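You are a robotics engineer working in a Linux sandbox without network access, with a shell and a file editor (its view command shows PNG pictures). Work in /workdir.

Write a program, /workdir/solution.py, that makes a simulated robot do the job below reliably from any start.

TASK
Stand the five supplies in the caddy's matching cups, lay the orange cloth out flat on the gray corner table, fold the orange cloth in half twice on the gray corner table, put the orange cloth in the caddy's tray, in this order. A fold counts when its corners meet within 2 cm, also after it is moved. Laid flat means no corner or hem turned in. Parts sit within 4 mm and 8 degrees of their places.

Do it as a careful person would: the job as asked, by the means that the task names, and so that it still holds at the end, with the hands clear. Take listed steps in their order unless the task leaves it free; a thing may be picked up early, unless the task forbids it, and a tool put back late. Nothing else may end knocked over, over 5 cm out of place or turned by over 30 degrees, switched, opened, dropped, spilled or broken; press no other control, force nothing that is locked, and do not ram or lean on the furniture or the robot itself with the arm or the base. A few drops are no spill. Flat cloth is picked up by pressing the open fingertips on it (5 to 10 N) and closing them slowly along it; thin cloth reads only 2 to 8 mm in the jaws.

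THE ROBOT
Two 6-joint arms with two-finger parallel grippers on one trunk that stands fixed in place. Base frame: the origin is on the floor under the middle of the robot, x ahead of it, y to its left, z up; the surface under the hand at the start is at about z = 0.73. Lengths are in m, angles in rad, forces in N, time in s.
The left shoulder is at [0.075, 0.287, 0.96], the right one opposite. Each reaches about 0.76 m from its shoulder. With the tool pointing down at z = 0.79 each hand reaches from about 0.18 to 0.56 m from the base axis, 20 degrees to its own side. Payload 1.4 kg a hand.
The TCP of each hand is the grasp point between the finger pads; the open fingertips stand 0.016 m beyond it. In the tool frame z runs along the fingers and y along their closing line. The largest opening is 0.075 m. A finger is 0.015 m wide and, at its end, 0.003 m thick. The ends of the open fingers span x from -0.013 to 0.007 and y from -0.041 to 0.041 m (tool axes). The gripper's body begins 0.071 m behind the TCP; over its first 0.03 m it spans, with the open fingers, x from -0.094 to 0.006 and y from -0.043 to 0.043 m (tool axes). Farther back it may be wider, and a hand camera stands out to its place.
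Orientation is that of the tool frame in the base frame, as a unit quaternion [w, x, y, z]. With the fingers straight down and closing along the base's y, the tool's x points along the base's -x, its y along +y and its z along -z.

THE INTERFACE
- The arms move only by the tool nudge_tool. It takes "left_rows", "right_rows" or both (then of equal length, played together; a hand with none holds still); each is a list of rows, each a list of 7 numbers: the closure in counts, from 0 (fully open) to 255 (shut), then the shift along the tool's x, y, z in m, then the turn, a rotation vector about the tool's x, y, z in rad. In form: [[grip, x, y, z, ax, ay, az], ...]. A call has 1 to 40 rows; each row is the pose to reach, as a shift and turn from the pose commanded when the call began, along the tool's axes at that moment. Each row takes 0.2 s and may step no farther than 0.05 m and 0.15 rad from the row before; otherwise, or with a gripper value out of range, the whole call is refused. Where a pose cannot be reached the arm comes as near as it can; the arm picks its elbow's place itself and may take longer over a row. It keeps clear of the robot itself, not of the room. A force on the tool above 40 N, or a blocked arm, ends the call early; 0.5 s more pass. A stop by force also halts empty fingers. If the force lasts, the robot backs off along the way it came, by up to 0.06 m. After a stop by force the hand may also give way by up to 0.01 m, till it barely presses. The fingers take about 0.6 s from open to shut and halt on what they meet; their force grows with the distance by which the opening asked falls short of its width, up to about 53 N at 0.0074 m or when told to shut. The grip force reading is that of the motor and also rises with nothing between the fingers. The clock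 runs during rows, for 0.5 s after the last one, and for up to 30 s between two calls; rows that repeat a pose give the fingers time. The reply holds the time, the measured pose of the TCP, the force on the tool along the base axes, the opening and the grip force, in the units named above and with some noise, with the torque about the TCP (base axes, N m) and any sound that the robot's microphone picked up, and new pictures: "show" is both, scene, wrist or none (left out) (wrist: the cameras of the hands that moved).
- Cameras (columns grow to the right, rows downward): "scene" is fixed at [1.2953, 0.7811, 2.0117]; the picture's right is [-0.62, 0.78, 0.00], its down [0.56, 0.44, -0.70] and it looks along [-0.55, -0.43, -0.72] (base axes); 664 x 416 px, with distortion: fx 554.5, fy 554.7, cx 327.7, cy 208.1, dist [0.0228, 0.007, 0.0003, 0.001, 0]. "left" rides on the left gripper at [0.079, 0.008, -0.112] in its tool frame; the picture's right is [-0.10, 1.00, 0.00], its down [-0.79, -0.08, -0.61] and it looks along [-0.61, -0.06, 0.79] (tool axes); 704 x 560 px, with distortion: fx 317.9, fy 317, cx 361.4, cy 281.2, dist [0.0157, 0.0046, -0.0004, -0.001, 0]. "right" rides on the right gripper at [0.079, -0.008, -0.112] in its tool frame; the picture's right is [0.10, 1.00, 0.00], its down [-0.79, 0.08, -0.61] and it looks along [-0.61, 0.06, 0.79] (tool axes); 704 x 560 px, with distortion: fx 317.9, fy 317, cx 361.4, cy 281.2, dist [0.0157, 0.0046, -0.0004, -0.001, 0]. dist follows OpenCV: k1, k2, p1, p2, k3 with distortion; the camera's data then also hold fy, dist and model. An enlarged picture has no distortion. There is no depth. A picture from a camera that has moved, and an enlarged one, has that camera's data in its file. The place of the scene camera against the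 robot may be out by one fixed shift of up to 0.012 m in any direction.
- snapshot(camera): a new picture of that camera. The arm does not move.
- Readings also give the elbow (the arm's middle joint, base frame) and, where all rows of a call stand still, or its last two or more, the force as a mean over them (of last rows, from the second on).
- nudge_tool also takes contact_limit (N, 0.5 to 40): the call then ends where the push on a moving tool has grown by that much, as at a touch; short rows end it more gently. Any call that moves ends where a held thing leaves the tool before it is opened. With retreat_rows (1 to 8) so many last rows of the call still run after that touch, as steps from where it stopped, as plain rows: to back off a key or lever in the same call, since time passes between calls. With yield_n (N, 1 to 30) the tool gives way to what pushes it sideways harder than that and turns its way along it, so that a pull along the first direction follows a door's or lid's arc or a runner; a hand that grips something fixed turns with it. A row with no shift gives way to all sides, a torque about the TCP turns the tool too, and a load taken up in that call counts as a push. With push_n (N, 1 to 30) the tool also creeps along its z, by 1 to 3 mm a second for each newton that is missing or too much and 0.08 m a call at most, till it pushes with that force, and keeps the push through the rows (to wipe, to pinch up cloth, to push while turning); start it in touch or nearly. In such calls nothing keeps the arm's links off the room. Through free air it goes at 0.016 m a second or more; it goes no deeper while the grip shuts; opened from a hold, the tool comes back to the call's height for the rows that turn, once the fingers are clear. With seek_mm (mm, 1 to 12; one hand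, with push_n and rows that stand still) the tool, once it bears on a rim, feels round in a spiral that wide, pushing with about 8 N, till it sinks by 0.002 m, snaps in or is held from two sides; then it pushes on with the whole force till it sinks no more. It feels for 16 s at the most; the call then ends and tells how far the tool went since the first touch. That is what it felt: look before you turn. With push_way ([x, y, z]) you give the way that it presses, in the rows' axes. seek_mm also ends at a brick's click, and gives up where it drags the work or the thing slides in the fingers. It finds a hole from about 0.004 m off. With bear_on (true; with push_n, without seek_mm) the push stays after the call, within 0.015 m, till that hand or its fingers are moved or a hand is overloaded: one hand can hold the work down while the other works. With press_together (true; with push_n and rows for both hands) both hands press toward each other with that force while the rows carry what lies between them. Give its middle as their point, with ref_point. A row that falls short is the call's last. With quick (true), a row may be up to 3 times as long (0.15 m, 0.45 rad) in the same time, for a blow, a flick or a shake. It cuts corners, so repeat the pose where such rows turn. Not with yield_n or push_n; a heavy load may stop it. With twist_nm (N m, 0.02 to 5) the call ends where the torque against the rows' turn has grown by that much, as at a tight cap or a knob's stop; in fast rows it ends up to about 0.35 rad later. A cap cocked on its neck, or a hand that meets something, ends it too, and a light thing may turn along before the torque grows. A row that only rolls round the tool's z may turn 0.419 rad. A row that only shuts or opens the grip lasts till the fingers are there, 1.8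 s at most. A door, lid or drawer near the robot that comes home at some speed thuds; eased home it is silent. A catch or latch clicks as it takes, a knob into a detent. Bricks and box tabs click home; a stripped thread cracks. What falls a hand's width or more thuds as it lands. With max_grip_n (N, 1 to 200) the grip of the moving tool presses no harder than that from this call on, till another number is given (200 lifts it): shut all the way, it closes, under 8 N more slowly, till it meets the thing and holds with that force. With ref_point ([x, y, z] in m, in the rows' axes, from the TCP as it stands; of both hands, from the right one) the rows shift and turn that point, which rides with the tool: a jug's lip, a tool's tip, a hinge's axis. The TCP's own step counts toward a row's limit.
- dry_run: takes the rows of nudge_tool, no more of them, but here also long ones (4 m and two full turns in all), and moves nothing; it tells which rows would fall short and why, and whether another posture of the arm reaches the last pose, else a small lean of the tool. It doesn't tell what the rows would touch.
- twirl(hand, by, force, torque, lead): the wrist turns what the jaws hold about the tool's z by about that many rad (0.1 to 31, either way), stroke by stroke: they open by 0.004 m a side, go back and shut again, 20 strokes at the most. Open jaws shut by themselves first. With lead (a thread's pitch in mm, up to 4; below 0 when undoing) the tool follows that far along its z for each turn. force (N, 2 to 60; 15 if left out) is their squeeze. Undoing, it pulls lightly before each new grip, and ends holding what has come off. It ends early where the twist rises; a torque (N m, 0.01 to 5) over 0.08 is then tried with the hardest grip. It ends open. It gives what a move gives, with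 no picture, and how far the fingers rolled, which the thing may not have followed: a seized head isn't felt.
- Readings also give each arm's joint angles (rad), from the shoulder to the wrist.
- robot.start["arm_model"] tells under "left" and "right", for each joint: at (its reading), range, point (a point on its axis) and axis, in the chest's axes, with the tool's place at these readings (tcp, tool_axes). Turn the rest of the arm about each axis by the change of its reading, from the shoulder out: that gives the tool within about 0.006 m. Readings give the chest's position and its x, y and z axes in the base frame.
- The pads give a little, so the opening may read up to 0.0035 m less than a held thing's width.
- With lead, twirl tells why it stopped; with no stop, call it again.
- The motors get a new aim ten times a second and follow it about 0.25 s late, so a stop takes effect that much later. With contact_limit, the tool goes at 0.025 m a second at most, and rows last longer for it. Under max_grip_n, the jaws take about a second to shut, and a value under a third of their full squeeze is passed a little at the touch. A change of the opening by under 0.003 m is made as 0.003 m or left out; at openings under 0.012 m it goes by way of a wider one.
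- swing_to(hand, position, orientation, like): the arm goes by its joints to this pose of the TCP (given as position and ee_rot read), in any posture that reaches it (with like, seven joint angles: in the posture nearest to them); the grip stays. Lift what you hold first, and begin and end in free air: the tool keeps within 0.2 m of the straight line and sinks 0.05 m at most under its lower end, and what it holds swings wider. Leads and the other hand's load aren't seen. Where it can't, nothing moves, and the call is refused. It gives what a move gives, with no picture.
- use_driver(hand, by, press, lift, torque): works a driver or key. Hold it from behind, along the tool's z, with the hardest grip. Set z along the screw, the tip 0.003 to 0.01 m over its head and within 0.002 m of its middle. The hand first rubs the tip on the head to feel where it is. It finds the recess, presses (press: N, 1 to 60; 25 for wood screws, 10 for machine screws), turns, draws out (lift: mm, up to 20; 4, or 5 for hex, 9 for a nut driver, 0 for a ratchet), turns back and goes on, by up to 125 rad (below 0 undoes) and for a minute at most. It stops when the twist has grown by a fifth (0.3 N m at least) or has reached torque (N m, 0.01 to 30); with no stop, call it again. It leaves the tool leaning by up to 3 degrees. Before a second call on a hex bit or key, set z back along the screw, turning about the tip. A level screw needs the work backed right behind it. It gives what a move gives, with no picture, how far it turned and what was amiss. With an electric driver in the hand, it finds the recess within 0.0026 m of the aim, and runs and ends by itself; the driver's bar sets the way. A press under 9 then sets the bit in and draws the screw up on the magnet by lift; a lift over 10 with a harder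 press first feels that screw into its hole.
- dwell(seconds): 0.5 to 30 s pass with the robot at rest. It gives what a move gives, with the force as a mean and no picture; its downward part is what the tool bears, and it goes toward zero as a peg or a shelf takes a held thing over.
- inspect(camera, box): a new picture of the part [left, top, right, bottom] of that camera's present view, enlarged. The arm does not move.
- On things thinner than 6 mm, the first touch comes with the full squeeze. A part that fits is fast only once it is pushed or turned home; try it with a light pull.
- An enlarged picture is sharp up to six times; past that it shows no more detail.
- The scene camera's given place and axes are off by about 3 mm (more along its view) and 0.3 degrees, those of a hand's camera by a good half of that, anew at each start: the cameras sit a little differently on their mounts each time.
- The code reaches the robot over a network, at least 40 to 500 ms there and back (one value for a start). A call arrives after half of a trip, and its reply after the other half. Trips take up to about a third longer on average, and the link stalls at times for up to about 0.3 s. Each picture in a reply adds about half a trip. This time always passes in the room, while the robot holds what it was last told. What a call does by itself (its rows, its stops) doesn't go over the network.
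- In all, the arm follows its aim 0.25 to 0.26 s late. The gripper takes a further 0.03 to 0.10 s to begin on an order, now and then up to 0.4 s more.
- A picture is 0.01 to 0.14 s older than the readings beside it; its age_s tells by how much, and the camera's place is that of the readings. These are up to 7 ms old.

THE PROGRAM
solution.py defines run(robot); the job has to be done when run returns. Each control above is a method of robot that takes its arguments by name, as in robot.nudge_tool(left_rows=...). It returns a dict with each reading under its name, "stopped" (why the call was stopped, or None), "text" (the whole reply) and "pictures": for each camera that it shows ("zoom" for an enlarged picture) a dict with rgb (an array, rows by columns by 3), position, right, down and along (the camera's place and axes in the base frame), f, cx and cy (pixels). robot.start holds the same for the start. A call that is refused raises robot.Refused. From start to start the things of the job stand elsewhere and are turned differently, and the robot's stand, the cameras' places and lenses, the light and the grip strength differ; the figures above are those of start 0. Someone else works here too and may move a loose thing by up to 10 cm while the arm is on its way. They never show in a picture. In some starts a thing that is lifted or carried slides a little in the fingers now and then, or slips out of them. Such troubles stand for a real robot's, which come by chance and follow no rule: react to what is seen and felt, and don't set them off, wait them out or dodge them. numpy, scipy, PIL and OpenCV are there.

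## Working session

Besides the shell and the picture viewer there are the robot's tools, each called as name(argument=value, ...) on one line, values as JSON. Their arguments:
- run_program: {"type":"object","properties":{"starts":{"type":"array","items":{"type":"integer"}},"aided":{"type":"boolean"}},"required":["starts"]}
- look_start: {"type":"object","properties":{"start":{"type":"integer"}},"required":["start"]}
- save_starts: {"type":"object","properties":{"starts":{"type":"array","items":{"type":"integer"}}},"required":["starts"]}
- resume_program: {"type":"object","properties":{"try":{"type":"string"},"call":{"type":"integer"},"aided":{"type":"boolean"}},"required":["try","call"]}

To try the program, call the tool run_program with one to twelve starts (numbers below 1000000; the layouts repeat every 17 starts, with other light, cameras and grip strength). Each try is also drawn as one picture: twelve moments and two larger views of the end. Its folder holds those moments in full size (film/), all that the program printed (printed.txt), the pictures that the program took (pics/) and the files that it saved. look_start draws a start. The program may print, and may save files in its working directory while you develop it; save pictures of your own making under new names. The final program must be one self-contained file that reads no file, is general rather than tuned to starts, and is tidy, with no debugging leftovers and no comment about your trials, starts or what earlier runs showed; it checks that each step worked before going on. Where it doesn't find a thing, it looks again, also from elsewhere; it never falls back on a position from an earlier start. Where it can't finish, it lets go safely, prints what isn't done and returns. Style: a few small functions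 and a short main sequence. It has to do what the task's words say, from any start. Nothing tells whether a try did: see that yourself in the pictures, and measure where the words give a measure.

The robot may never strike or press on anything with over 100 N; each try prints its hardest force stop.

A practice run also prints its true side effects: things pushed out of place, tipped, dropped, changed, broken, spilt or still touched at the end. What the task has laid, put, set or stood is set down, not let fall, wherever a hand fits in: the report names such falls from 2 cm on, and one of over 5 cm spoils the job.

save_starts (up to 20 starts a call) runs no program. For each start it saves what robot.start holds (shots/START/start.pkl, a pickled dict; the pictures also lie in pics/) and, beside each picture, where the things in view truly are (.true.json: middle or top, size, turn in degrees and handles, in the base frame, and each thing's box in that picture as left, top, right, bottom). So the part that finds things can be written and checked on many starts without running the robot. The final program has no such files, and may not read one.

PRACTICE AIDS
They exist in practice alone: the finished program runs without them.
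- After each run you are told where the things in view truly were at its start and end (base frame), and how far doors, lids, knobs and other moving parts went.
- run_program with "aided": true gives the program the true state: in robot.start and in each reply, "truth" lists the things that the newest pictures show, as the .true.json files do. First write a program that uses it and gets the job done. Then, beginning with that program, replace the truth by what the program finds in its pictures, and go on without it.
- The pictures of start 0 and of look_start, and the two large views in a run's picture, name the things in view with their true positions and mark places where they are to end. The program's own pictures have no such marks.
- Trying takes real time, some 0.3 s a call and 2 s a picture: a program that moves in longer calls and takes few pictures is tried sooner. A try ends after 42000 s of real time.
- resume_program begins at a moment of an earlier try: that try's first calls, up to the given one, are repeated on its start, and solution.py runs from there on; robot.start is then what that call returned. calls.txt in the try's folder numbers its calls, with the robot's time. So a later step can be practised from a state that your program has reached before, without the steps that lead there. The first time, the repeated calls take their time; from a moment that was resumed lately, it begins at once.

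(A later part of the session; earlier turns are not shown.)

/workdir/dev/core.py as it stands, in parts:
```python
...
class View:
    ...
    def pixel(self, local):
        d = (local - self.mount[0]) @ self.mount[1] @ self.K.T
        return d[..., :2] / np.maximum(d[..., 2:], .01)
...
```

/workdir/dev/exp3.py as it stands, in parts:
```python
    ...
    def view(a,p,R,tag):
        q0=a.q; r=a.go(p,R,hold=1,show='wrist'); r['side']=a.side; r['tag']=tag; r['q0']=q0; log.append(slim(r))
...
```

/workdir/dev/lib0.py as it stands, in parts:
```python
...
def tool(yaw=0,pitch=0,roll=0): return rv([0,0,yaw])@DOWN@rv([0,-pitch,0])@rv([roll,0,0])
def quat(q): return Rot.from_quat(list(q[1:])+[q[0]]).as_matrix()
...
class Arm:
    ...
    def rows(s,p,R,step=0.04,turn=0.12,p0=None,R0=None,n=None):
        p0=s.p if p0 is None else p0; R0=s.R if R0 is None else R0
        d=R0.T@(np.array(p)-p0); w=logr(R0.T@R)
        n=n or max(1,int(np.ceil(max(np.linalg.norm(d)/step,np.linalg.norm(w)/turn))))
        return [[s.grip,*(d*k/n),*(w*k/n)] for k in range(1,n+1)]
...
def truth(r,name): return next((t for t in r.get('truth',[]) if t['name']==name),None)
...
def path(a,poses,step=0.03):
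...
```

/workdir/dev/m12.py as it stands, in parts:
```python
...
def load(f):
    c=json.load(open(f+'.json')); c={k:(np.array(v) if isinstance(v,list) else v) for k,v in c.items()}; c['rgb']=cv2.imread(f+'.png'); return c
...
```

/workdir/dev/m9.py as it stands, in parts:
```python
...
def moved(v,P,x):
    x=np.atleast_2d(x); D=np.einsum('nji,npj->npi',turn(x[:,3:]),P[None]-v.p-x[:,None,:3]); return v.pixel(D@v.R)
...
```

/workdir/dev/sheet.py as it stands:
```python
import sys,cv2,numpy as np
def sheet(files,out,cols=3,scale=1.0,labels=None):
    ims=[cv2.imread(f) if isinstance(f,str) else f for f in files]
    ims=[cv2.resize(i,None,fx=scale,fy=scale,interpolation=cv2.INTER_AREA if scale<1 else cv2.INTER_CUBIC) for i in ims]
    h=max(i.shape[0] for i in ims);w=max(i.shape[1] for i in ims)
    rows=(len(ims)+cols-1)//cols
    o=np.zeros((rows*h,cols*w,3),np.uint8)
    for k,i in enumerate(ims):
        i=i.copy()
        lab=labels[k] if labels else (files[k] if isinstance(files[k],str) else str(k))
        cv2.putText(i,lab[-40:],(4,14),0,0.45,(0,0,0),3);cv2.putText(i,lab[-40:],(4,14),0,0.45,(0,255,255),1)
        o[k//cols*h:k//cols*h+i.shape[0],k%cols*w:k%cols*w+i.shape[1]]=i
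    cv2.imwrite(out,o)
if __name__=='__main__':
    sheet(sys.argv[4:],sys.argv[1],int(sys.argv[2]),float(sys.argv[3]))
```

View /workdir/dev/s1.png

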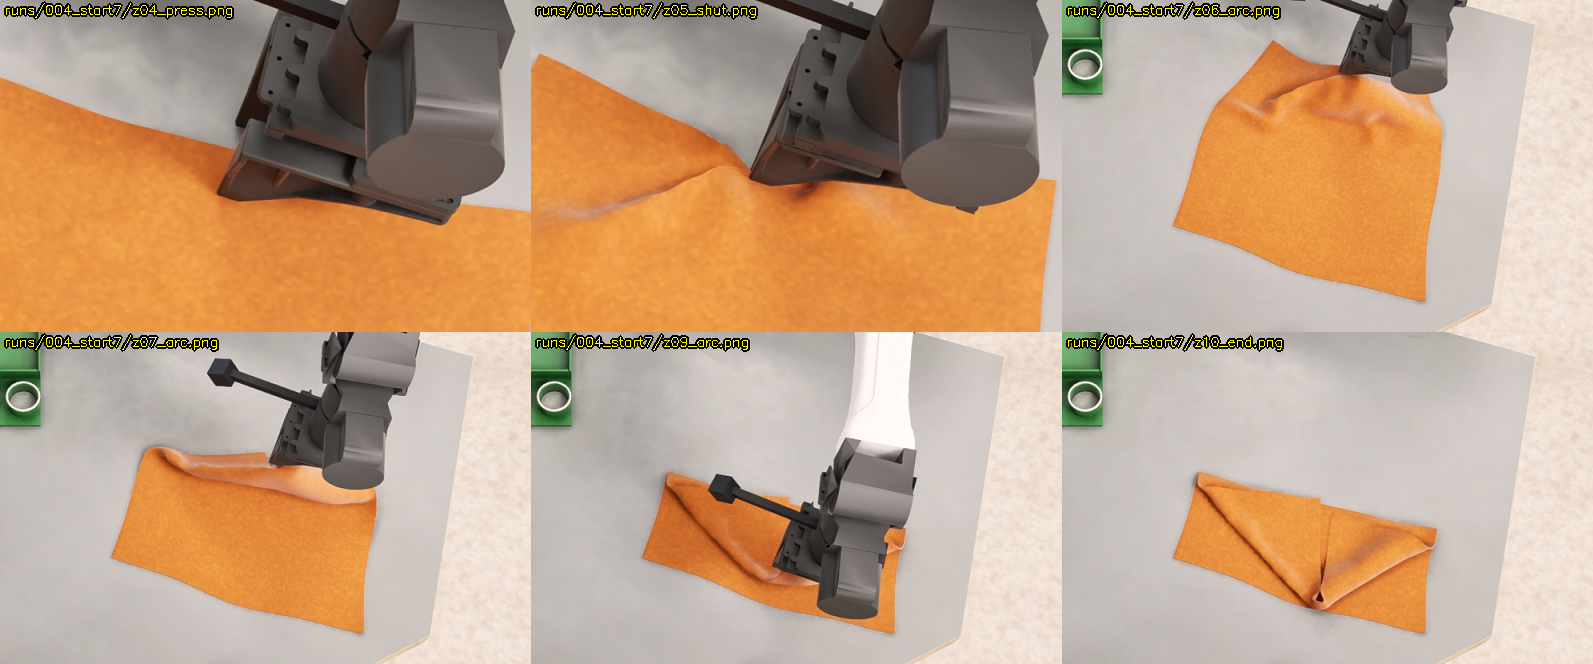

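```bash
cd /workdir/dev; cat > g1.py <<'E'
import pickle,glob,numpy as np,cv2
from core import *
from lib0 import quat
from sheet import sheet
ims=[]
def avg(vs):
    return np.percentile(np.array([v.rgb for v in vs]),70,axis=0).astype(np.uint8)
def mk(r,s): return View(r['pictures'][s],np.array(r[s+'_position']),quat(r[s+'_ee_rot']),r[s+'_width'])
log=pickle.load(open('../runs/003_start0/log.pkl','rb'))
a=[mk(r,'right') for r in log if r.get('side')=='right']
log=pickle.load(open('../runs/005_start1/log.pkl','rb'))
b=[mk(r,'left') for r in log if r.get('side')=='left']; wb=[r['left_width'] for r in log if r.get('side')=='left'][-1]
FING=np.array([(.005,0,.017),(.005,.003,.017),(-.013,.003,.017),(-.013,0,.017),(.007,0,-.06),(.007,.025,-.052),(.007,.025,-.07),(-.05,0,-.03),(-.05,.014,-.03),(-.098,0,-.046),(-.098,.02,-.046)])
for vs,w in((a,.075),(b,wb)):
    im=avg(vs).copy(); v=vs[0]
    f=FING+[0,w/2,0]
    body=np.array([[x,y,z] for x in(-.098,.007) for y in(-.05,.05) for z in(-.057,-.085)]+[[-.015,y,-.105] for y in(-.02,.02)])
    for part in f,f*[1,-1,1],body:
        cv2.polylines(im,[cv2.convexHull(v.pixel(part).round().astype(np.int32))],True,(255,0,0),1)
    ims.append(im[...,::-1])
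cv2.imwrite('s1.png',np.hstack(ims))
E
python3 g1.py
```

```text
(no output)
```

View /workdir/dev/s1.png

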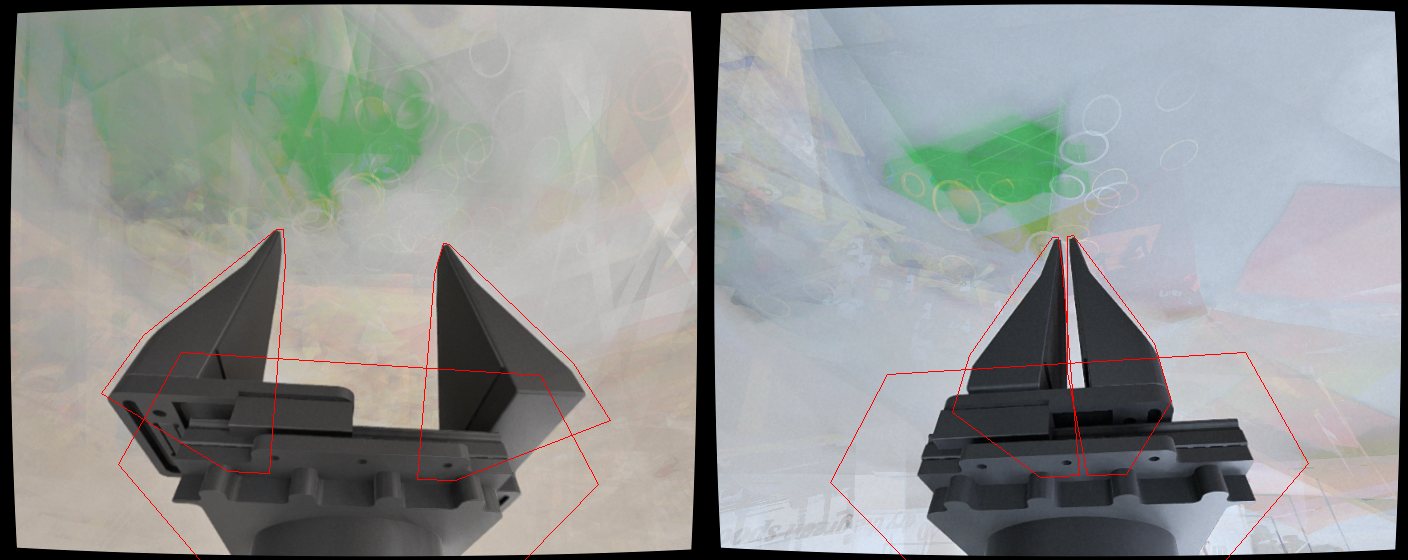

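```bash
mkdir -p /workdir/src; cd /workdir/src; cat > a_base.py <<'E'
"""Stands five supplies in a caddy's cups, lays a cloth flat, folds it twice and puts it in the caddy's tray.

Everything is found with the hand cameras. The caddy doubles as the calibration target of both arms.
A pose is a pair (position, axes as the columns of a matrix) in the base frame.
"""
import itertools

import cv2
import numpy as np
from scipy.ndimage import gaussian_filter1d, map_coordinates
from scipy.optimize import least_squares
from scipy.spatial import cKDTree
from scipy.spatial.transform import Rotation

TABLE = .73
UP = np.array([0., 0., 1.])
FULL_OPENING = .075
FINGERTIP = .016
HUES = dict(red=(2, 14), orange=(26, 11), yellow=(52, 12), green=(125, 38),
            teal=(186, 17), blue=(218, 16), purple=(266, 24))


class Failed(Exception):
    """A step did not work."""


# ---------------------------------------------------------------- geometry

def turn(vector):
    return Rotation.from_rotvec(vector).as_matrix()


def turn_of(matrix):
    return Rotation.from_matrix(matrix).as_rotvec()


def norm(v):
    return np.linalg.norm(v, axis=-1)


def unit(v):
    return v / (norm(v)[..., None] + 1e-12)


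def way(heading):
    return np.array([np.cos(heading), np.sin(heading), 0.])


def heading_of(v):
    return np.arctan2(v[1], v[0])


def level(point, z):
    return np.array([point[0], point[1], z])


def hand_axes(heading, tilt=0.):
    """Tool axes with the fingers down, leaning toward `heading` by `tilt`, and the camera behind them."""
    return turn(heading * UP) @ np.diag([-1., 1., -1.]) @ turn([0, -tilt, 0])


def twisted(pose, twist):
    return pose[0] + twist[:3], turn(twist[3:]) @ pose[1]


def between(a, b, share):
    return a[0] + share * (b[0] - a[0]), a[1] @ turn(share * turn_of(a[1].T @ b[1]))


def lever(point, pivot):
    """Maps a small shift and turn about `pivot` to the twist that it gives at `point`."""
    return np.block([[np.eye(3), np.cross(point - pivot, np.eye(3))], [np.zeros((3, 3)), np.eye(3)]])


def cross_entropy(score, mean, cov, floor, rounds, count=600):
    """Maximises score(samples, round) by refitting a Gaussian to its best samples."""
    rng = np.random.default_rng(0)
    for step in range(rounds):
        samples = rng.multivariate_normal(mean, cov, count)
        best = samples[np.argsort(-score(samples, step))[:count // 25]]
        mean, cov = best.mean(0), 1.5 * np.cov(best.T) + np.diag(np.square(floor))
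    return mean


# ---------------------------------------------------------------- the robot

class Arm:
    """One arm: its kinematics, its latest readings and how far these are from the truth."""
    JOINTS = [0, 1, 3, 4, 5, 6]
    MASSES = np.array([1.4, 1., .45, .4, .7])
    SAG = np.array([0, .4, .4, 8, 13, 0]) * 1e-3
    BACKLASH = np.array([1.7, .4, 0, .3, .5, .8]) * 1e-3

    def __init__(self, side, start, errors):
        model, chest = start['arm_model'][side], np.array(start['chest position'])
        self.side, self.errors = side, errors
        self.zero, self.limits, points, axes = (np.array(model[k])[self.JOINTS] for k in ('at', 'range', 'point', 'axis'))
        self.points, self.axes = points + chest, unit(axes)
        self.tool = model['tcp'] + chest, Rotation.from_matrix(np.transpose(model['tool_axes'])).as_matrix()
        self.shoulder, self.opening = self.points[0], FULL_OPENING
        self.q, self.last_way = self.zero, np.zeros(6)
        self.read(start)

    def read(self, reply):
        q = np.array(reply[self.side + '_joint angles'])[self.JOINTS]
        self.last_way = np.where(abs(q - self.q) > .002, np.sign(q - self.q), self.last_way)
        self.q, self.width = q, reply[self.side + '_width']
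        w, *xyz = reply[self.side + '_ee_rot']
        self.reading = np.array(reply[self.side + '_position']), Rotation.from_quat([*xyz, w]).as_matrix()

    def chain(self, q):
        """The tool's pose, and a point on and the direction of each joint's axis."""
        axes, shift, points, lines = np.eye(3), np.zeros(3), [], []
        for line, point, angle in zip(self.axes, self.points, q - self.zero):
            points.append(axes @ point + shift)
            lines.append(axes @ line)
            axes = axes @ cv2.Rodrigues(line * angle)[0]
            shift = points[-1] - axes @ point
        return (axes @ self.tool[0] + shift, axes @ self.tool[1]), np.array(points), np.array(lines)

    def solve(self, pose, q=None, margin=.07):
        """Joint angles near q that reach the pose, or None."""
        q = self.q if q is None else q
        for _ in range(25):
            (p, axes), points, lines = self.chain(q)
            miss = np.r_[pose[0] - p, cv2.Rodrigues(pose[1] @ axes.T)[0].ravel()]
            if abs(miss).max() < 5e-4:
                return q
            jacobian = np.c_[np.cross(lines, p - points), lines]
            step = np.linalg.solve(jacobian @ jacobian.T + 2e-4 * np.eye(6), jacobian @ miss)
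            q = np.clip(q + step * min(1, .6 / abs(step).max()), self.limits[:, 0] + margin, self.limits[:, 1] - margin)
        return None

    def error_model(self, q):
        """The twist from read to true pose is known + gain @ errors (joint offsets, then the arm's seat)."""
        (p, axes), points, lines = self.chain(q)
        jacobian = np.c_[np.cross(lines, p - points), lines].T
        centres = np.array([points[1:3].mean(0), points[2:4].mean(0), points[4], points[5], p + axes @ [-.03, 0, -.09]])
        load = [(np.cross(centres[max(j - 1, 0):] - points[j], -9.81 * UP) @ lines[j]) @ self.MASSES[max(j - 1, 0):]
                for j in range(6)]
        return jacobian @ (self.SAG * load - self.BACKLASH * self.last_way), np.c_[jacobian, lever(p, self.shoulder)]

    def error_at(self, q):
        known, gain = self.error_model(q)
        return known + gain @ self.errors

    @property
    def pose(self):
        return twisted(self.reading, self.error_at(self.q))

    def readings_for(self, poses):
        """What the readings will be when the tool truly is at these poses."""
        q, result = self.q, []
        for pose in poses:
            solved = self.solve(twisted(pose, -self.error_at(q)), q, 0)
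            q = q if solved is None else solved
            result.append(twisted(pose, -self.error_at(q)))
        return result

    def row(self, reading):
        p, axes = self.reading
        closure = 255 * np.clip(1 - self.opening / FULL_OPENING, 0, 1)
        return [float(x) for x in (closure, *(axes.T @ (reading[0] - p)), *turn_of(axes.T @ reading[1]))]


class Rig:
    """Both arms and one Kalman filter for the caddy's place (x, y, yaw) and the arms' errors."""
    ARM_SPREAD = [.012, .012, .012, .04, .04, .045, .012, .004, .004, .012, .015, .012]

    def __init__(self, robot):
        self.robot = robot
        self.state = np.zeros(27)
        self.cov = np.diag(np.r_[.02, .02, .1, self.ARM_SPREAD, self.ARM_SPREAD]) ** 2
        self.slots = dict(left=slice(3, 15), right=slice(15, 27))
        self.left, self.right = self.arms = [Arm(side, robot.start, self.state[slot]) for side, slot in self.slots.items()]

    @property
    def caddy(self):
        return level(self.state, TABLE), turn(self.state[2] * UP)

    def call(self, control, **arguments):
        reply = getattr(self.robot, control)(**arguments)
        for arm in self.arms:
            arm.read(reply)
        return reply

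    def play(self, rows, **options):
        return self.call('nudge_tool', **{arm.side + '_rows': r for arm, r in rows.items()}, **options)

    def move(self, paths, step=.035, **options):
        """Takes each arm through its list of poses, all in step. Returns why that was cut short, or None."""
        marks = {arm: [arm.reading] + arm.readings_for(poses) for arm, poses in paths.items()}
        tracks = {arm: [] for arm in paths}
        for legs in zip(*(zip(m, m[1:]) for m in marks.values())):
            count = 1 + int(max(max(norm(b[0] - a[0]) / step, norm(turn_of(a[1].T @ b[1])) / .12) for a, b in legs))
            for arm, (a, b) in zip(paths, legs):
                tracks[arm] += [between(a, b, (k + 1) / count) for k in range(count)]
        for first in range(0, len(tracks[arm]), 36):
            stopped = self.play({arm: [arm.row(r) for r in track[first:first + 36]] for arm, track in tracks.items()},
                                **options)['stopped']
            if stopped:
                return stopped

    def settle(self, targets, within=.002, tries=4):
        """Repeats small moves till the soft arms have truly arrived."""
        for _ in range(tries):
            off = {arm: [pose] for arm, pose in targets.items()
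                   if norm(arm.pose[0] - pose[0]) + .06 * norm(turn_of(arm.pose[1].T @ pose[1])) > within}
            if off:
                self.move(off, step=.02)

    def set_fingers(self, arms, opening, rows=1, **options):
        plan = {arm: [] for arm in arms}
        for arm in arms:
            for arm.opening in np.linspace(arm.opening, opening, rows + 1)[1:]:
                plan[arm].append(arm.row(arm.reading))
        return self.play(plan, **options)

    def look(self, arm):
        return View(arm, self.call('snapshot', camera=arm.side)['pictures'][arm.side])


class View:
    """A hand camera's picture, undistorted, with the hand's pose and a mask of what the hand leaves free."""
    FINGER = np.array([(.005, 0, .017), (.005, .003, .017), (-.013, .003, .017), (-.013, 0, .017), (.007, 0, -.06),
                       (.007, .025, -.052), (.007, .025, -.07), (-.098, 0, -.046), (-.098, .02, -.046)])
    BODY = np.array(list(itertools.product((-.098, .007), (-.045, .045), (-.061, -.1))))

    def __init__(self, arm, picture):
        self.arm, self.reading, self.error = arm, arm.reading, arm.error_model(arm.q)
        self.correction, self.maps = np.zeros(6), {}
        p, axes = arm.reading
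        self.mount = (picture['position'] - p) @ axes, axes.T @ np.transpose([picture[k] for k in ('right', 'down', 'along')])
        self.lens = np.array([[picture['f'], 0, picture['cx'] - .5],
                              [0, picture.get('fy', picture['f']), picture['cy'] - .5], [0, 0, 1]])
        self.rgb, self.free = (cv2.undistort(image, self.lens, np.array(picture.get('dist', [0.] * 5)))
                               for image in (picture['rgb'], np.ones(picture['rgb'].shape[:2], np.uint8)))
        finger = self.FINGER + [0, arm.width / 2, 0]
        for part in finger, finger * [1, -1, 1], self.BODY:
            self.hide(part)
        self.free = cv2.erode(self.free, np.ones((5, 5), np.uint8), borderValue=0)

    def hide(self, local):
        cv2.fillConvexPoly(self.free, cv2.convexHull(self.pixels(local).round().astype(np.int32)), 0)

    @property
    def pose(self):
        return twisted(self.reading, self.error[0] + self.error[1] @ self.arm.errors + self.correction)

    @property
    def eye(self):
        p, axes = self.pose
        return p + axes @ self.mount[0]

    def pixels(self, local):
        seen = (local - self.mount[0]) @ self.mount[1] @ self.lens.T
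        return seen[..., :2] / np.maximum(seen[..., 2:], .01)

    def project(self, points):
        p, axes = self.pose
        return self.pixels((points - p) @ axes)

    def colour(self, name):
        """How surely each pixel has the named colour, from 0 to 1."""
        if name not in self.maps:
            smooth = cv2.GaussianBlur(self.rgb, (0, 0), .7).astype(np.float32) / 255
            h, s, v = cv2.split(cv2.cvtColor(smooth, cv2.COLOR_RGB2HSV))
            if name == 'white':
                share = np.clip((v - .5) / .3, 0, 1) * np.clip((.3 - s) / .1, 0, 1)
            else:
                hue, spread = HUES[name]
                share = np.exp(-(((h - hue + 180) % 360 - 180) / spread) ** 4)
                share *= np.clip((s - .15) / .2, 0, 1) * np.clip(v / .08 - .5, 0, 1)
            self.maps[name] = share
        return self.maps[name] * self.free


def sample(image, pixels):
    return map_coordinates(image, np.moveaxis(pixels[..., ::-1], -1, 0), order=1)


def plane(z, cell, low=(.1, -.9), high=(.9, .75)):
    """A grid of points on a level plane; its rows run along x."""
    x, y = np.meshgrid(np.arange(low[0], high[0], cell), np.arange(low[1], high[1], cell), indexing='ij')
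    return np.stack([x, y, np.full_like(x, z)], -1)


def look_at(point, heading, tilt, distance):
    """The pose from which the point lies in the part of the picture that the fingers leave free."""
    axes = hand_axes(heading, tilt)
    return point - axes @ (np.array([.079, 0, -.112]) + distance * unit(np.array([-.22, 0, 1]))), axes


# ---------------------------------------------------------------- the caddy

CUPS = dict(blue=(.0915, .0125), red=(.057, .010), yellow=(.012, .023), purple=(-.0375, .0145), white=(-.084, .020))
CUP_ROW, RIM, FLOOR = .102, .024, .004
PLATE, TRAY_END = (.107, .135), .065
CONTRAST = dict(green=(-.5, 1, -.5), blue=(0, -.7, 1), red=(1, -1, 0), yellow=(1, 0, -.3),
                purple=(.5, -.7, .7), white=(.5, 0, .5))


def caddy_outline(eye):
    """Points, tangents and colours of the caddy's silhouette and cup rims seen from `eye`, all in its own frame."""
    (x, y), found = PLATE, []
    corners = np.array([(-x, -y, 0), (x, -y, 0), (x, TRAY_END, 0), (x, y, 0), (-x, y, 0), (-x, TRAY_END, 0), (-x, -y, 0)])
    for a, b, height in zip(corners, corners[1:], (RIM, RIM, FLOOR, FLOOR, FLOOR, RIM)):
        along = unit(b - a)
        facing = (eye - a) @ np.cross(along, UP) > 0
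        for point in a + np.arange(.015, norm(b - a) - .01, .008)[:, None] * along:
            if not (facing and point[1] == -y and abs(point[0]) < .07):  # the label breaks this edge
                found.append((point + UP * (.0015 if facing else height - .0005), along, 'green'))
    for name, (x, radius) in CUPS.items():
        for out in map(way, np.arange(20) * np.pi / 10):
            found.append(([x, CUP_ROW, RIM - .0005] + out * (radius + .0011), np.cross(UP, out), name))
    return map(np.array, zip(*found))


def search_caddy(view):
    """The caddy's rough x, y and yaw by matching its plan against the view, and how well that matches."""
    cell = .005
    grid = plane(TABLE + .015, cell)
    pixels = view.project(grid)
    layers = [2 * view.colour('green') - view.free, sum(view.colour(name) for name in CUPS if name != 'white')]
    seen = np.float32([sample(layer, pixels) for layer in layers])
    patch, results = plane(0, cell, (-.2, -.2), (.2025, .2025)), []
    for yaw in np.arange(-np.pi, np.pi, .07):
        x, y, _ = np.moveaxis(patch @ turn(yaw * UP), -1, 0)
        outside = np.maximum(abs(x) - PLATE[0], abs(y) - PLATE[1])
        cups = np.any([np.hypot(x - at, y - CUP_ROW) < radius + .008 for at, radius in CUPS.values()], 0)
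        plan = np.float32([(outside < 0) * ~cups * 1. - (outside > 0) * (outside < .025), 3. * cups])
        match = sum(cv2.filter2D(a, -1, b, borderType=cv2.BORDER_CONSTANT) for a, b in zip(seen, plan))
        results.append((match.max() / (outside < 0).sum(), *grid.reshape(-1, 3)[match.argmax(), :2], yaw))
    return max(results)


def fit_caddy(view, caddy, cov):
    """The twist of the hand that lays the caddy's outline on the picture, and the information in it; or None."""
    origin, axes = caddy
    p, hand = view.pose
    points, tangents, names = caddy_outline((view.eye - origin) @ axes)
    points, tangents, edge = points @ axes.T + origin, tangents @ axes.T, names == 'green'

    def seen(places, twists):
        return view.pixels((places - p - twists[..., None, :3]) @ turn(twists[..., 3:]) @ hand)

    across = .006 * np.cross(tangents[edge], UP)

    def overlap(twists, step):
        blur = lambda image: cv2.GaussianBlur(image, (0, 0), max(6 - step, 1.5))
        green = blur(view.colour('green') - .5 * view.free)
        total = (sample(green, seen(points[edge] - across, twists)) - sample(green, seen(points[edge] + across, twists))).sum(1)
        for name in CUPS:
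            total += sample(blur(view.colour(name)), seen(points[names == name], twists)).sum(1) * (.6 if name == 'white' else 2)
        return total - .5 * (twists @ np.linalg.inv(cov) * twists).sum(1)

    twist = cross_entropy(overlap, np.zeros(6), cov, [.0007] * 3 + [.002] * 3, 8)
    weights, prior = np.array([CONTRAST[name] for name in names]), np.linalg.cholesky(np.linalg.inv(4 * cov)).T
    for reach in 6, 4, 3, 2.5:
        at = seen(points, twist)
        along = unit(seen(points + 1e-4 * tangents, twist) - at)
        targets, normals, ok = trace(view, at, along, weights, reach, ridge=~edge)

        def misses(x):
            return ((seen(points, x) - targets) * normals).sum(1)[ok]

        fit = least_squares(lambda x: np.r_[misses(x), .5 * prior @ x], twist, loss='cauchy', f_scale=max(.4, reach / 8), x_scale=.01)
        twist = fit.x
    good = abs(misses(twist)) < 1.2
    if good.sum() < max(35, .45 * (sample(view.free, at) > .9).sum()) or (~edge[ok] & good).sum() < 12:
        return None
    return twist, fit.jac.T @ fit.jac / .6 ** 2


def trace(view, at, along, weights, reach, ridge=False):
    """Looks across each point of an outline for the nearby falling edge (or ridge) of a weighted colour channel."""
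    normals = along[:, ::-1] * [-1, 1]
    offsets = np.arange(-reach - 4, reach + 4.01, .125)
    line = at[:, None] + normals[:, None] * offsets[:, None]
    image = view.rgb.astype(np.float32)
    values = sum(cv2.remap(image, np.float32(line + k * along[:, None]), None, cv2.INTER_CUBIC) for k in (-1, 0, 1)) / 3
    values = (values * np.reshape(weights, (-1, 1, 3))).sum(2)
    strength = np.where(np.reshape(ridge, (-1, 1)), -64 * gaussian_filter1d(values, 10, order=2),
                        -8 * gaussian_filter1d(values, 7, order=1))[:, 32:-32]
    best = strength.argmax(1)
    ok = (strength.max(1) > 3) & (best > 0) & (best < strength.shape[1] - 1) & (sample(view.free, line).min(1) > 0)
    return at + normals * offsets[32 + best, None], normals, ok


def sight_caddy(rig, view):
    """Refines the filter and the view's own pose by the caddy in it, searching anew if that has moved."""
    noise = np.diag([.0008] * 3 + [.002] * 3) ** 2
    state, cov = rig.state.copy(), rig.cov.copy()
    for anew in False, True:
        if anew:
            match, *state[:3] = search_caddy(view)
            if match < .35:
                return False
            cov[:3], cov[:, :3] = 0, 0
            cov[:3, :3] = np.diag([.012, .012, .07]) ** 2
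        origin, gain = level(state, TABLE), np.zeros((6, 27))
        gain[:, :3], gain[:, rig.slots[view.arm.side]] = -lever(view.pose[0], origin)[:, [0, 1, 5]], view.error[1]
        expected = gain @ cov @ gain.T + noise
        fit = state[:3].any() and fit_caddy(view, (origin, turn(state[2] * UP)), expected + 4 * noise)
        if fit:
            twist, trust = fit[0], np.linalg.inv(expected + np.linalg.inv(fit[1]))
            if anew or twist @ trust @ twist < 40:
                change = cov @ gain.T @ trust @ twist
                rig.state[:], rig.cov = state + change, cov - cov @ gain.T @ trust @ gain @ cov
                view.correction = twist - gain @ change
                return True
    return False
E
cd ../dev; cat > t1.py <<'E'
import sys,pickle,glob,time
sys.path.insert(0,'../src')
from a_base import *
np.set_printoptions(suppress=True,precision=1,linewidth=200)
class R: pass
for f in sorted(glob.glob('../runs/005*/log.pkl')):
    log=pickle.load(open(f,'rb')); r=R(); r.start=log[0]; rig=Rig(r)
    T={t['name']:t for t in log[0]['truth']}; t=T['green caddy']; print(f,t['centre'],t['yaw'])
    for e in log[1:]:
        s=e['side']
        for a in rig.arms: a.read(e)
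        a=getattr(rig,s); v=View(a,e['pictures'][s]); t0=time.time()
        p0=v.pose; ok=sight_caddy(rig,v); p1=v.pose
        print(s[0],e['tag'][:4],ok,'%.1fs'%(time.time()-t0),(rig.state[:2]-t['centre'][:2])*1e3,'%.1f'%(np.degrees(rig.state[2])-t['yaw']),'jump',np.r_[p1[0]-p0[0],turn_of(p1[1]@p0[1].T)]*1e3,'corr',v.correction*1e3)
    for a in rig.arms: print(a.errors*1e3)
E
python3 t1.py
```

```text
../runs/005_start1/log.pkl [0.437, -0.204, 0.742] -76.0
l clot True 0.9s [-22.4   4.2] -2.6 jump [ -8.8   7.5  13.8  26.5 -81.9 -41.1] corr [-3.5  0.9  5.2  5.3  0.3  2.4]
r surv True 0.4s [-8.1  3.8] -0.3 jump [-12.6  -0.3   5.9 -28.4  -2.7 -39.5] corr [-0.3  0.2  0.3 -0.6 -0.2 -0.4]
r surv True 0.4s [-6.5  3.4] -0.1 jump [ 3.1  4.   0.1 -2.5  0.8  2.1] corr [ 0.6  2.4  0.8 -7.6  1.8 -1.5]
r surv False 0.8s [-6.5  3.4] -0.1 jump [0. 0. 0. 0. 0. 0.] corr [0. 0. 0. 0. 0. 0.]
r cadd True 0.4s [-6.6  2.8] 0.2 jump [  2.9   0.6   0.5 -11.2 -26.3   6.5] corr [ 0.3  0.  -1.   0.3 -3.8  0.6]
r cadd True 0.4s [-6.6  2.8] 0.2 jump [-0.6 -2.1 -1.8 -2.6 -4.6 -4.1] corr [-0.5 -0.8 -1.4 -1.2 -3.2 -4.2]
r cadd True 0.4s [-6.5  2.9] 0.3 jump [-0.6  0.9  0.5  1.6  5.2  3. ] corr [-0.4  0.6  0.5  0.9  4.3  1.7]
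r cadd True 0.3s [-6.5  3. ] 0.3 jump [ 0.2  0.1 -0.7 -2.9 -0.2  0.8] corr [ 0.2  0.2 -0.6 -2.3 -0.2  0.3]
r cadd True 0.4s [-6.4  3. ] 0.3 jump [-0.8  1.4 -0.4 -0.1 -0.1  1. ] corr [-0.6  1.1 -0.4 -0.3 -0.   1. ]
r cadd True 0.4s [-6.6  2.6] 0.1 jump [-1.3 -0.  -1.3  1.1  3.8 -1.9] corr [-0.9  0.5 -0.6  1.3  3.   0.7]
r cadd True 0.4s [-6.6  2.5] 0.1 jump [-1.  -0.3 -0.3  2.1  3.7 -2.5] corr [-0.9 -0.2 -0.3  1.6  3.3 -1.8]
r cadd True 0.3s [-6.4  2.4] 0.1 jump [-0.4  0.9  0.7  1.7  2.9  0.3] corr [-0.4  0.9  0.6  1.3  2.5 -0.5]
r cadd True 0.4s [-6.4  2.4] 0.1 jump [-0.2 -0.2 -0.7 -0.3  3.4 -1.4] corr [-0.2 -0.1 -0.6 -0.3  3.  -1.3]
r cadd True 0.4s [-6.3  2.4] 0.2 jump [ 1.5  0.3 -0.3 -4.9 -0.5  3.7] corr [ 1.2  0.3 -0.2 -4.5 -0.2  2.8]
l cadd True 0.4s [-6.  2.] 0.2 jump [ 0.3 -0.9 -9.6 -5.9  1.  -4.8] corr [-1.1  0.5 -0.8 -1.9 -3.8  0.7]
l cadd True 0.4s [-5.4  2.3] 0.2 jump [ 0.9  1.4  0.2 -4.5 -2.8  4.7] corr [ 0.   0.8 -0.2 -2.4 -1.   3. ]
l cadd True 0.4s [-4.7  3.3] 0.5 jump [-4.   0.1  0.3 -1.8 -4.8  8.9] corr [-2.4 -0.4  0.2  1.5 -2.5  3.3]
l cadd True 0.4s [-5.   3.2] 0.4 jump [ 0.7  0.7 -0.5  0.2  2.5 -0.1] corr [ 0.6  0.5 -0.3  0.1  1.6  0. ]
l cadd True 0.4s [-4.9  3.2] 0.4 jump [-0.  -1.2  0.3 -0.8 -0.   1.4] corr [-0.1 -0.9  0.2 -0.3 -0.1  1.3]
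l cadd True 0.4s [-4.6  3.3] 0.5 jump [-0.5 -0.6 -0.7  2.5  3.8  1.1] corr [-0.3 -0.6 -0.3  2.1  3.3  0.4]
l cadd True 0.4s [-4.5  3.4] 0.5 jump [-0.2  1.3  0.2 -0.4 -2.   2.2] corr [-0.1  0.9  0.2 -0.3 -1.7  1.6]
l cadd True 0.4s [-4.5  3.4] 0.5 jump [-0.  -0.  -0.4 -3.6 -0.4 -0.8] corr [-0.   0.  -0.3 -3.2 -0.3 -0.6]
[ -2.9   1.7   2.4 -67.9   8.4   4.  -25.    0.    1.2   5.5 -19.2   2.9]
[  5.9  10.1  -4.6 -13.7  28.9  37.7  -7.5   1.1   0.4   3.5 -18.1   5.9]
../runs/005_start11/log.pkl [0.324, -0.187, 0.742] -94.0
l clot True 0.8s [23.9  1.5] 1.7 jump [ 4.6  3.3  9.6 17.3  1.  29.5] corr [-1.1  0.5  6.3  8.2  0.8  0.3]
r surv True 0.4s [13.8  0.1] -0.1 jump [  9.7  -9.    2.7 -58.9   6.9  44.9] corr [ 0.3 -0.   0.2 -0.3  0.8  0.4]
r surv True 0.3s [14.7 -1.6] -0.6 jump [ -2.4   1.9   4.3  -5.1  -7.5 -11.5] corr [ 0.2  1.4  1.5 -4.7  1.9 -1.4]
r surv False 1.0s [14.7 -1.6] -0.6 jump [0. 0. 0. 0. 0. 0.] corr [0. 0. 0. 0. 0. 0.]
r cadd True 0.4s [13.3 -2.8] -0.6 jump [  3.1  -2.4   1.5 -10.5  -4.9  -1.7] corr [ 0.8 -0.1  0.6 -2.7  0.6 -1.6]
r cadd True 0.4s [13.4 -3.5] -0.5 jump [ 3.3  1.2 -0.3 -2.7  0.7 -1. ] corr [ 1.7  1.  -0.2 -1.1  0.2 -2.1]
r cadd True 0.4s [13.6 -3.2] -0.5 jump [-0.9  1.   0.8  7.7  0.6 -7.5] corr [-0.5  0.5  0.5  4.6  1.2 -5.7]
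r cadd True 0.4s [13.5 -3.3] -0.5 jump [ 2.2 -1.5  0.5  1.6  4.2  2.7] corr [ 1.8 -1.1  0.5  1.6  4.   1.5]
r cadd True 0.4s [13.7 -2.8] -0.5 jump [-2.   2.8 -0.7  3.5  0.3 -1.7] corr [-1.6  1.8 -0.6  2.1  0.6 -1.2]
r cadd True 0.4s [13.6 -2.6] -0.6 jump [-1.9  2.8 -1.7  0.1 -3.8 -1.6] corr [-1.6  2.  -1.3 -0.2 -2.4 -0.2]
r cadd True 0.4s [13.6 -2. ] -0.5 jump [ 3.2 -1.3  0.3 -2.4 -2.1 -1.8] corr [ 2.7 -1.6  0.3 -2.  -2.1 -2.6]
r cadd True 0.4s [13.9 -2.8] -0.4 jump [-2.8  1.6  1.5  0.2 -4.3  2.4] corr [-1.4  1.6  0.9 -0.6 -2.3 -0.5]
r cadd True 0.4s [13.9 -2.6] -0.3 jump [ 2.1  0.6  0.9 -5.8 -1.2 -0.2] corr [ 1.7  0.3  0.8 -5.2 -0.8 -0.8]
r cadd True 0.4s [14.3 -2.6] -0.1 jump [  3.1   0.7   0.9 -12.6  -3.5   4.1] corr [  2.1   0.4   0.9 -10.9  -1.6   0.7]
l cadd True 0.4s [12.5 -1.4] -0.2 jump [ 5.5  3.2 -5.5 24.1 -2.5 -2.5] corr [-0.1 -0.4  0.4  3.3  0.3  1.3]
l cadd True 0.4s [11.8 -1.2] -0.1 jump [0.3 1.2 0.2 9.7 2.7 6.5] corr [1.  0.2 0.2 5.2 1.4 2.3]
l cadd True 0.4s [12.2 -1. ] -0.0 jump [-2.4 -1.4  1.5  1.7 -3.3  2.5] corr [-1.9 -0.9  1.   1.3 -2.3  1.4]
l cadd True 0.4s [12.1  0.3] 0.3 jump [-6.1  1.2  0.1 -1.8  4.   5. ] corr [-2.6 -0.1  0.  -2.5  0.9 -1.5]
l cadd True 0.4s [12.3 -0. ] 0.3 jump [ 0.4 -1.4  1.2 -4.1 -1.7 -0.4] corr [-0.1 -0.7  0.4 -3.3 -1.5 -0.2]
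l cadd True 0.4s [12.3  0.6] 0.4 jump [-2.  -1.7 -0.5 -2.3  3.2 -3.9] corr [-0.4 -2.  -0.3 -0.8  1.5 -5.7]
l cadd True 0.4s [12.3  0.8] 0.5 jump [-0.9  0.4 -1.3 -0.7  4.8  0.1] corr [-0.6  0.2 -1.1 -0.3  3.9 -0.4]
l cadd True 0.4s [12.3  0.9] 0.5 jump [-0.6 -1.5 -0.4 -1.6 -1.9 -2.3] corr [-0.3 -1.4 -0.4 -1.2 -1.6 -2.4]
[ -2.   11.2  10.2  14.5   3.8   5.3  14.1  -1.4  -2.3   4.3 -33.8   2. ]
[ 13.8   3.2  -6.9 -31.   61.1 -22.2   4.6   2.    2.3   7.   -8.2  13.8]
../runs/005_start2/log.pkl [0.367, -0.24, 0.742] -72.0
l clot False 0.6s [-367.  240.] 72.0 jump [0. 0. 0. 0. 0. 0.] corr [0. 0. 0. 0. 0. 0.]
r surv True 0.8s [-6.   3.9] 0.7 jump [ -4.1  -4.1   2.5  14.1 -67.5  24.7] corr [-0.2 -0.1 -0.1  0.3 -0.6 -0.1]
r surv True 0.4s [-5.6  3.8] 1.2 jump [ 1.7  1.3 -2.   3.2 -1.1  6. ] corr [-0.2  0.6 -0.3 -1.6 -1.6 -0.8]
r surv False 1.0s [-5.6  3.8] 1.2 jump [0. 0. 0. 0. 0. 0.] corr [0. 0. 0. 0. 0. 0.]
r cadd True 0.4s [-5.5  2.9] 0.8 jump [ -1.   -0.1   0.5 -17.3  -6.9  -5.9] corr [ 0.   0.2 -0.2 -2.7 -0.9  0.1]
r cadd True 0.3s [-5.3  3.3] 1.1 jump [ 0.4 -0.8  0.3 -5.8 -6.7  5.8] corr [-0.3 -0.6 -0.1 -1.9 -1.6  1.6]
r cadd True 0.4s [-5.1  3.2] 1.0 jump [-0.2  0.7 -0.1 -3.2  5.3 -0.6] corr [-0.1  0.7  0.  -2.1  3.8  1.3]
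r cadd True 0.4s [-4.9  2.8] 0.8 jump [-0.9 -1.1  1.5  8.3  0.  -3.8] corr [-1.  -0.7  1.1  4.9  0.3 -0. ]
r cadd True 0.4s [-5.   2.9] 0.8 jump [-0.1  1.   0.1 -1.   0.5  1.3] corr [-0.1  0.8  0.1 -1.   0.4 -0. ]
r cadd True 0.3s [-4.9  3. ] 0.9 jump [-0.5  0.1  0.4 -2.9 -1.8  0.4] corr [-0.6  0.   0.3 -2.1 -1.3 -0.2]
r cadd True 0.4s [-5.  3.] 0.8 jump [-0.3 -0.6  0.1 -3.9  3.2 -0.6] corr [-0.1 -0.5  0.1 -3.   2.8  0.1]
r cadd True 0.4s [-4.8  2.8] 0.7 jump [ 0.1  1.9  0.8  4.1 -8.6 -2.8] corr [-0.1  1.4  0.3  2.8 -3.8 -0.7]
r cadd True 0.4s [-4.7  2.7] 0.7 jump [-0.4  0.5  0.1  0.   0.4  0.6] corr [-0.4  0.5  0.1 -0.   0.3  0.5]
r cadd True 0.3s [-4.7  2.8] 0.7 jump [-0.6  0.4  0.3 -1.7  0.   0.9] corr [-0.6  0.3  0.3 -1.5  0.   0.4]
l cadd True 0.4s [-4.4  4. ] 0.8 jump [-3.5  7.5 -0.7 53.5 -1.7 14.9] corr [-0.  -0.   0.2  0.5 -0.   0.1]
l cadd True 0.4s [-4.6  4.5] 0.8 jump [ 0.9 -0.8 -1.3  0.6 -2.4  1.4] corr [ 0.3 -0.5 -0.3 -0.2 -1.3  0.4]
l cadd True 0.4s [-4.7  4.5] 0.8 jump [-0.2  0.  -0.5 -0.6 -1.   0.8] corr [-0.1 -0.  -0.3 -0.4 -0.6  0.6]
l cadd True 0.4s [-5.1  5.1] 1.0 jump [ 0.3 -0.  -0.   3.5 -6.9  4.1] corr [ 0.4 -0.5 -0.   2.6 -4.2  1.2]
l cadd True 0.4s [-5.2  5. ] 1.0 jump [-0.5 -0.2 -0.6 -4.   0.6  1.4] corr [-0.3 -0.1 -0.5 -2.8  0.6  0.7]
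l cadd True 0.4s [-5.3  4.9] 1.1 jump [-1.1  1.9  0.8  3.3  1.6  7.4] corr [0.  1.4 0.7 1.1 1.1 3.9]
l cadd True 0.4s [-4.9  5. ] 1.1 jump [-0.5  2.5  0.5  3.6  4.2  0. ] corr [-0.3  1.4  0.8  3.5  3.4 -0.7]
l cadd True 0.4s [-4.8  5.1] 1.1 jump [-2.7  2.   3.4  4.   2.6 -1.5] corr [-2.5  1.8  3.5  4.3  2.2 -0.6]
[  1.5   1.   -3.6  45.6  38.9   4.8  -0.3  -0.5  -1.9   2.2 -18.2  -1.5]
[  1.3   9.1  -4.7 -34.7 -42.1 -29.3 -11.9  -1.1   1.4  -2.1 -19.3   1.3]
../runs/005_start5/log.pkl [0.367, -0.172, 0.742] -87.0
l clot True 0.8s [-38.4  -3.4] -4.8 jump [-3.   4.8 14.6 19.8 -9.3 15.5] corr [-2.9  0.5  8.9 11.9 -0.3  2. ]
r surv True 0.4s [-20.7  -4. ] -2.1 jump [-29.1   7.4   1.5  30.1  55.9 -10.8] corr [-0.2  0.1 -0.1  0.  -0.2 -0.2]
r surv True 0.3s [-21.3  -5.7] -1.3 jump [ 4.4 -1.8  0.6 -4.2 -4.8 10.7] corr [ 0.   0.6  0.  -2.9 -1.2 -0.7]
r surv False 1.1s [-21.3  -5.7] -1.3 jump [0. 0. 0. 0. 0. 0.] corr [0. 0. 0. 0. 0. 0.]
r cadd True 0.4s [-21.   -5.9] -0.9 jump [ 0.6 -0.9  0.3 -8.9 -3.2  8.4] corr [-1.3 -0.7  0.3 -3.5 -1.8  0.6]
r cadd True 0.4s [-21.   -6.2] -1.2 jump [-1.7  0.4  0.5  1.1 -2.4 -4.7] corr [-0.5  0.3  0.  -0.6 -0.8 -0.1]
r cadd True 0.4s [-21.3  -6.2] -1.3 jump [ 1.1  0.2 -0.7  5.9 -8.  -4.6] corr [ 0.5 -0.  -1.2  1.6 -5.3 -2.4]
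r cadd True 0.4s [-21.4  -6.3] -1.5 jump [-1.6 -0.2  0.1  4.2 -2.2 -3.5] corr [-1.2  0.   0.1  3.3 -1.3 -0.3]
r cadd True 0.4s [-21.4  -6.2] -1.4 jump [ 1.4 -0.8 -1.1 -5.6  1.8  0.3] corr [ 1.1 -0.8 -0.7 -3.8  1.3 -0.3]
r cadd True 0.4s [-21.4  -6.2] -1.4 jump [ 0.7  1.1 -0.   3.  -0.3 -1.5] corr [ 0.6  0.9 -0.1  2.3  0.  -1. ]
r cadd True 0.4s [-21.1  -5.5] -1.2 jump [ 1.8  3.5  0.5 -1.8 -0.2  4.6] corr [ 0.9  2.3  0.5 -1.7 -0.3  0.2]
r cadd True 0.4s [-21.   -5.4] -1.1 jump [ 0.6  1.4 -0.1  3.5 -2.9 -1.3] corr [ 0.3  1.2 -0.1  3.  -2.4 -1.9]
r cadd True 0.4s [-21.1  -5.4] -1.2 jump [ 0.5 -1.9  0.9 -3.7  3.5 -1.7] corr [ 0.6 -1.7  0.8 -3.5  3.3 -0.6]
r cadd True 0.4s [-21.1  -5.4] -1.1 jump [ 1.1  0.1  0.1 -1.   2.  -5.3] corr [ 1.1  0.1  0.1 -1.   2.1 -5.2]
l cadd True 0.4s [-17.4  -6.2] -1.0 jump [-12.3  -7.3  -6.2   0.3  -0.5   4.7] corr [-0.6 -0.4 -0.2  0.8 -1.4  0.1]
l cadd True 0.4s [-18.6  -5.6] -0.8 jump [-3.  -2.   3.3  3.3  4.8  5.5] corr [-0.3 -0.3  1.3  2.1  0.6  1.4]
l cadd True 0.4s [-18.6  -5.6] -0.8 jump [ 0.1 -0.5  0.5  1.7 -0.3 -0. ] corr [ 0.  -0.3  0.3  1.1 -0.2  0.4]
l cadd True 0.4s [-19.2  -5.5] -0.8 jump [-0.1 -0.8 -3.  -8.3  3.1 -1. ] corr [ 0.2 -0.6 -1.1 -2.9  0.4 -1. ]
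l cadd True 0.4s [-19.2  -5.5] -0.8 jump [-0.6 -0.   1.8  4.9 -0.6  2.5] corr [-0.6  0.1  1.5  4.4 -0.4  2.5]
l cadd True 0.4s [-19.2  -5.6] -0.8 jump [0.3 0.2 0.3 3.4 0.1 2.2] corr [ 0.2  0.2  0.3  2.9 -0.1  2.3]
l cadd True 0.4s [-19.2  -5.7] -0.8 jump [-0.3  0.2 -0.3 -1.9 -2.9 -2.4] corr [-0.3  0.3 -0.3 -1.6 -2.2 -1.8]
l cadd True 0.4s [-19.1  -5.6] -0.8 jump [-3.   1.9  6.2  6.9 -1.5  3.9] corr [-3.   1.8  5.9  7.  -1.6  3.3]
[  8.5   9.4  -0.1   3.1   6.6 102.6 -11.7   2.3  -1.5   2.7 -26.3  -8.5]
[ -1.5   5.3 -10.   70.1  22.8 -11.4  -6.2  -0.9  -5.    1.1 -11.6  -1.5]
```

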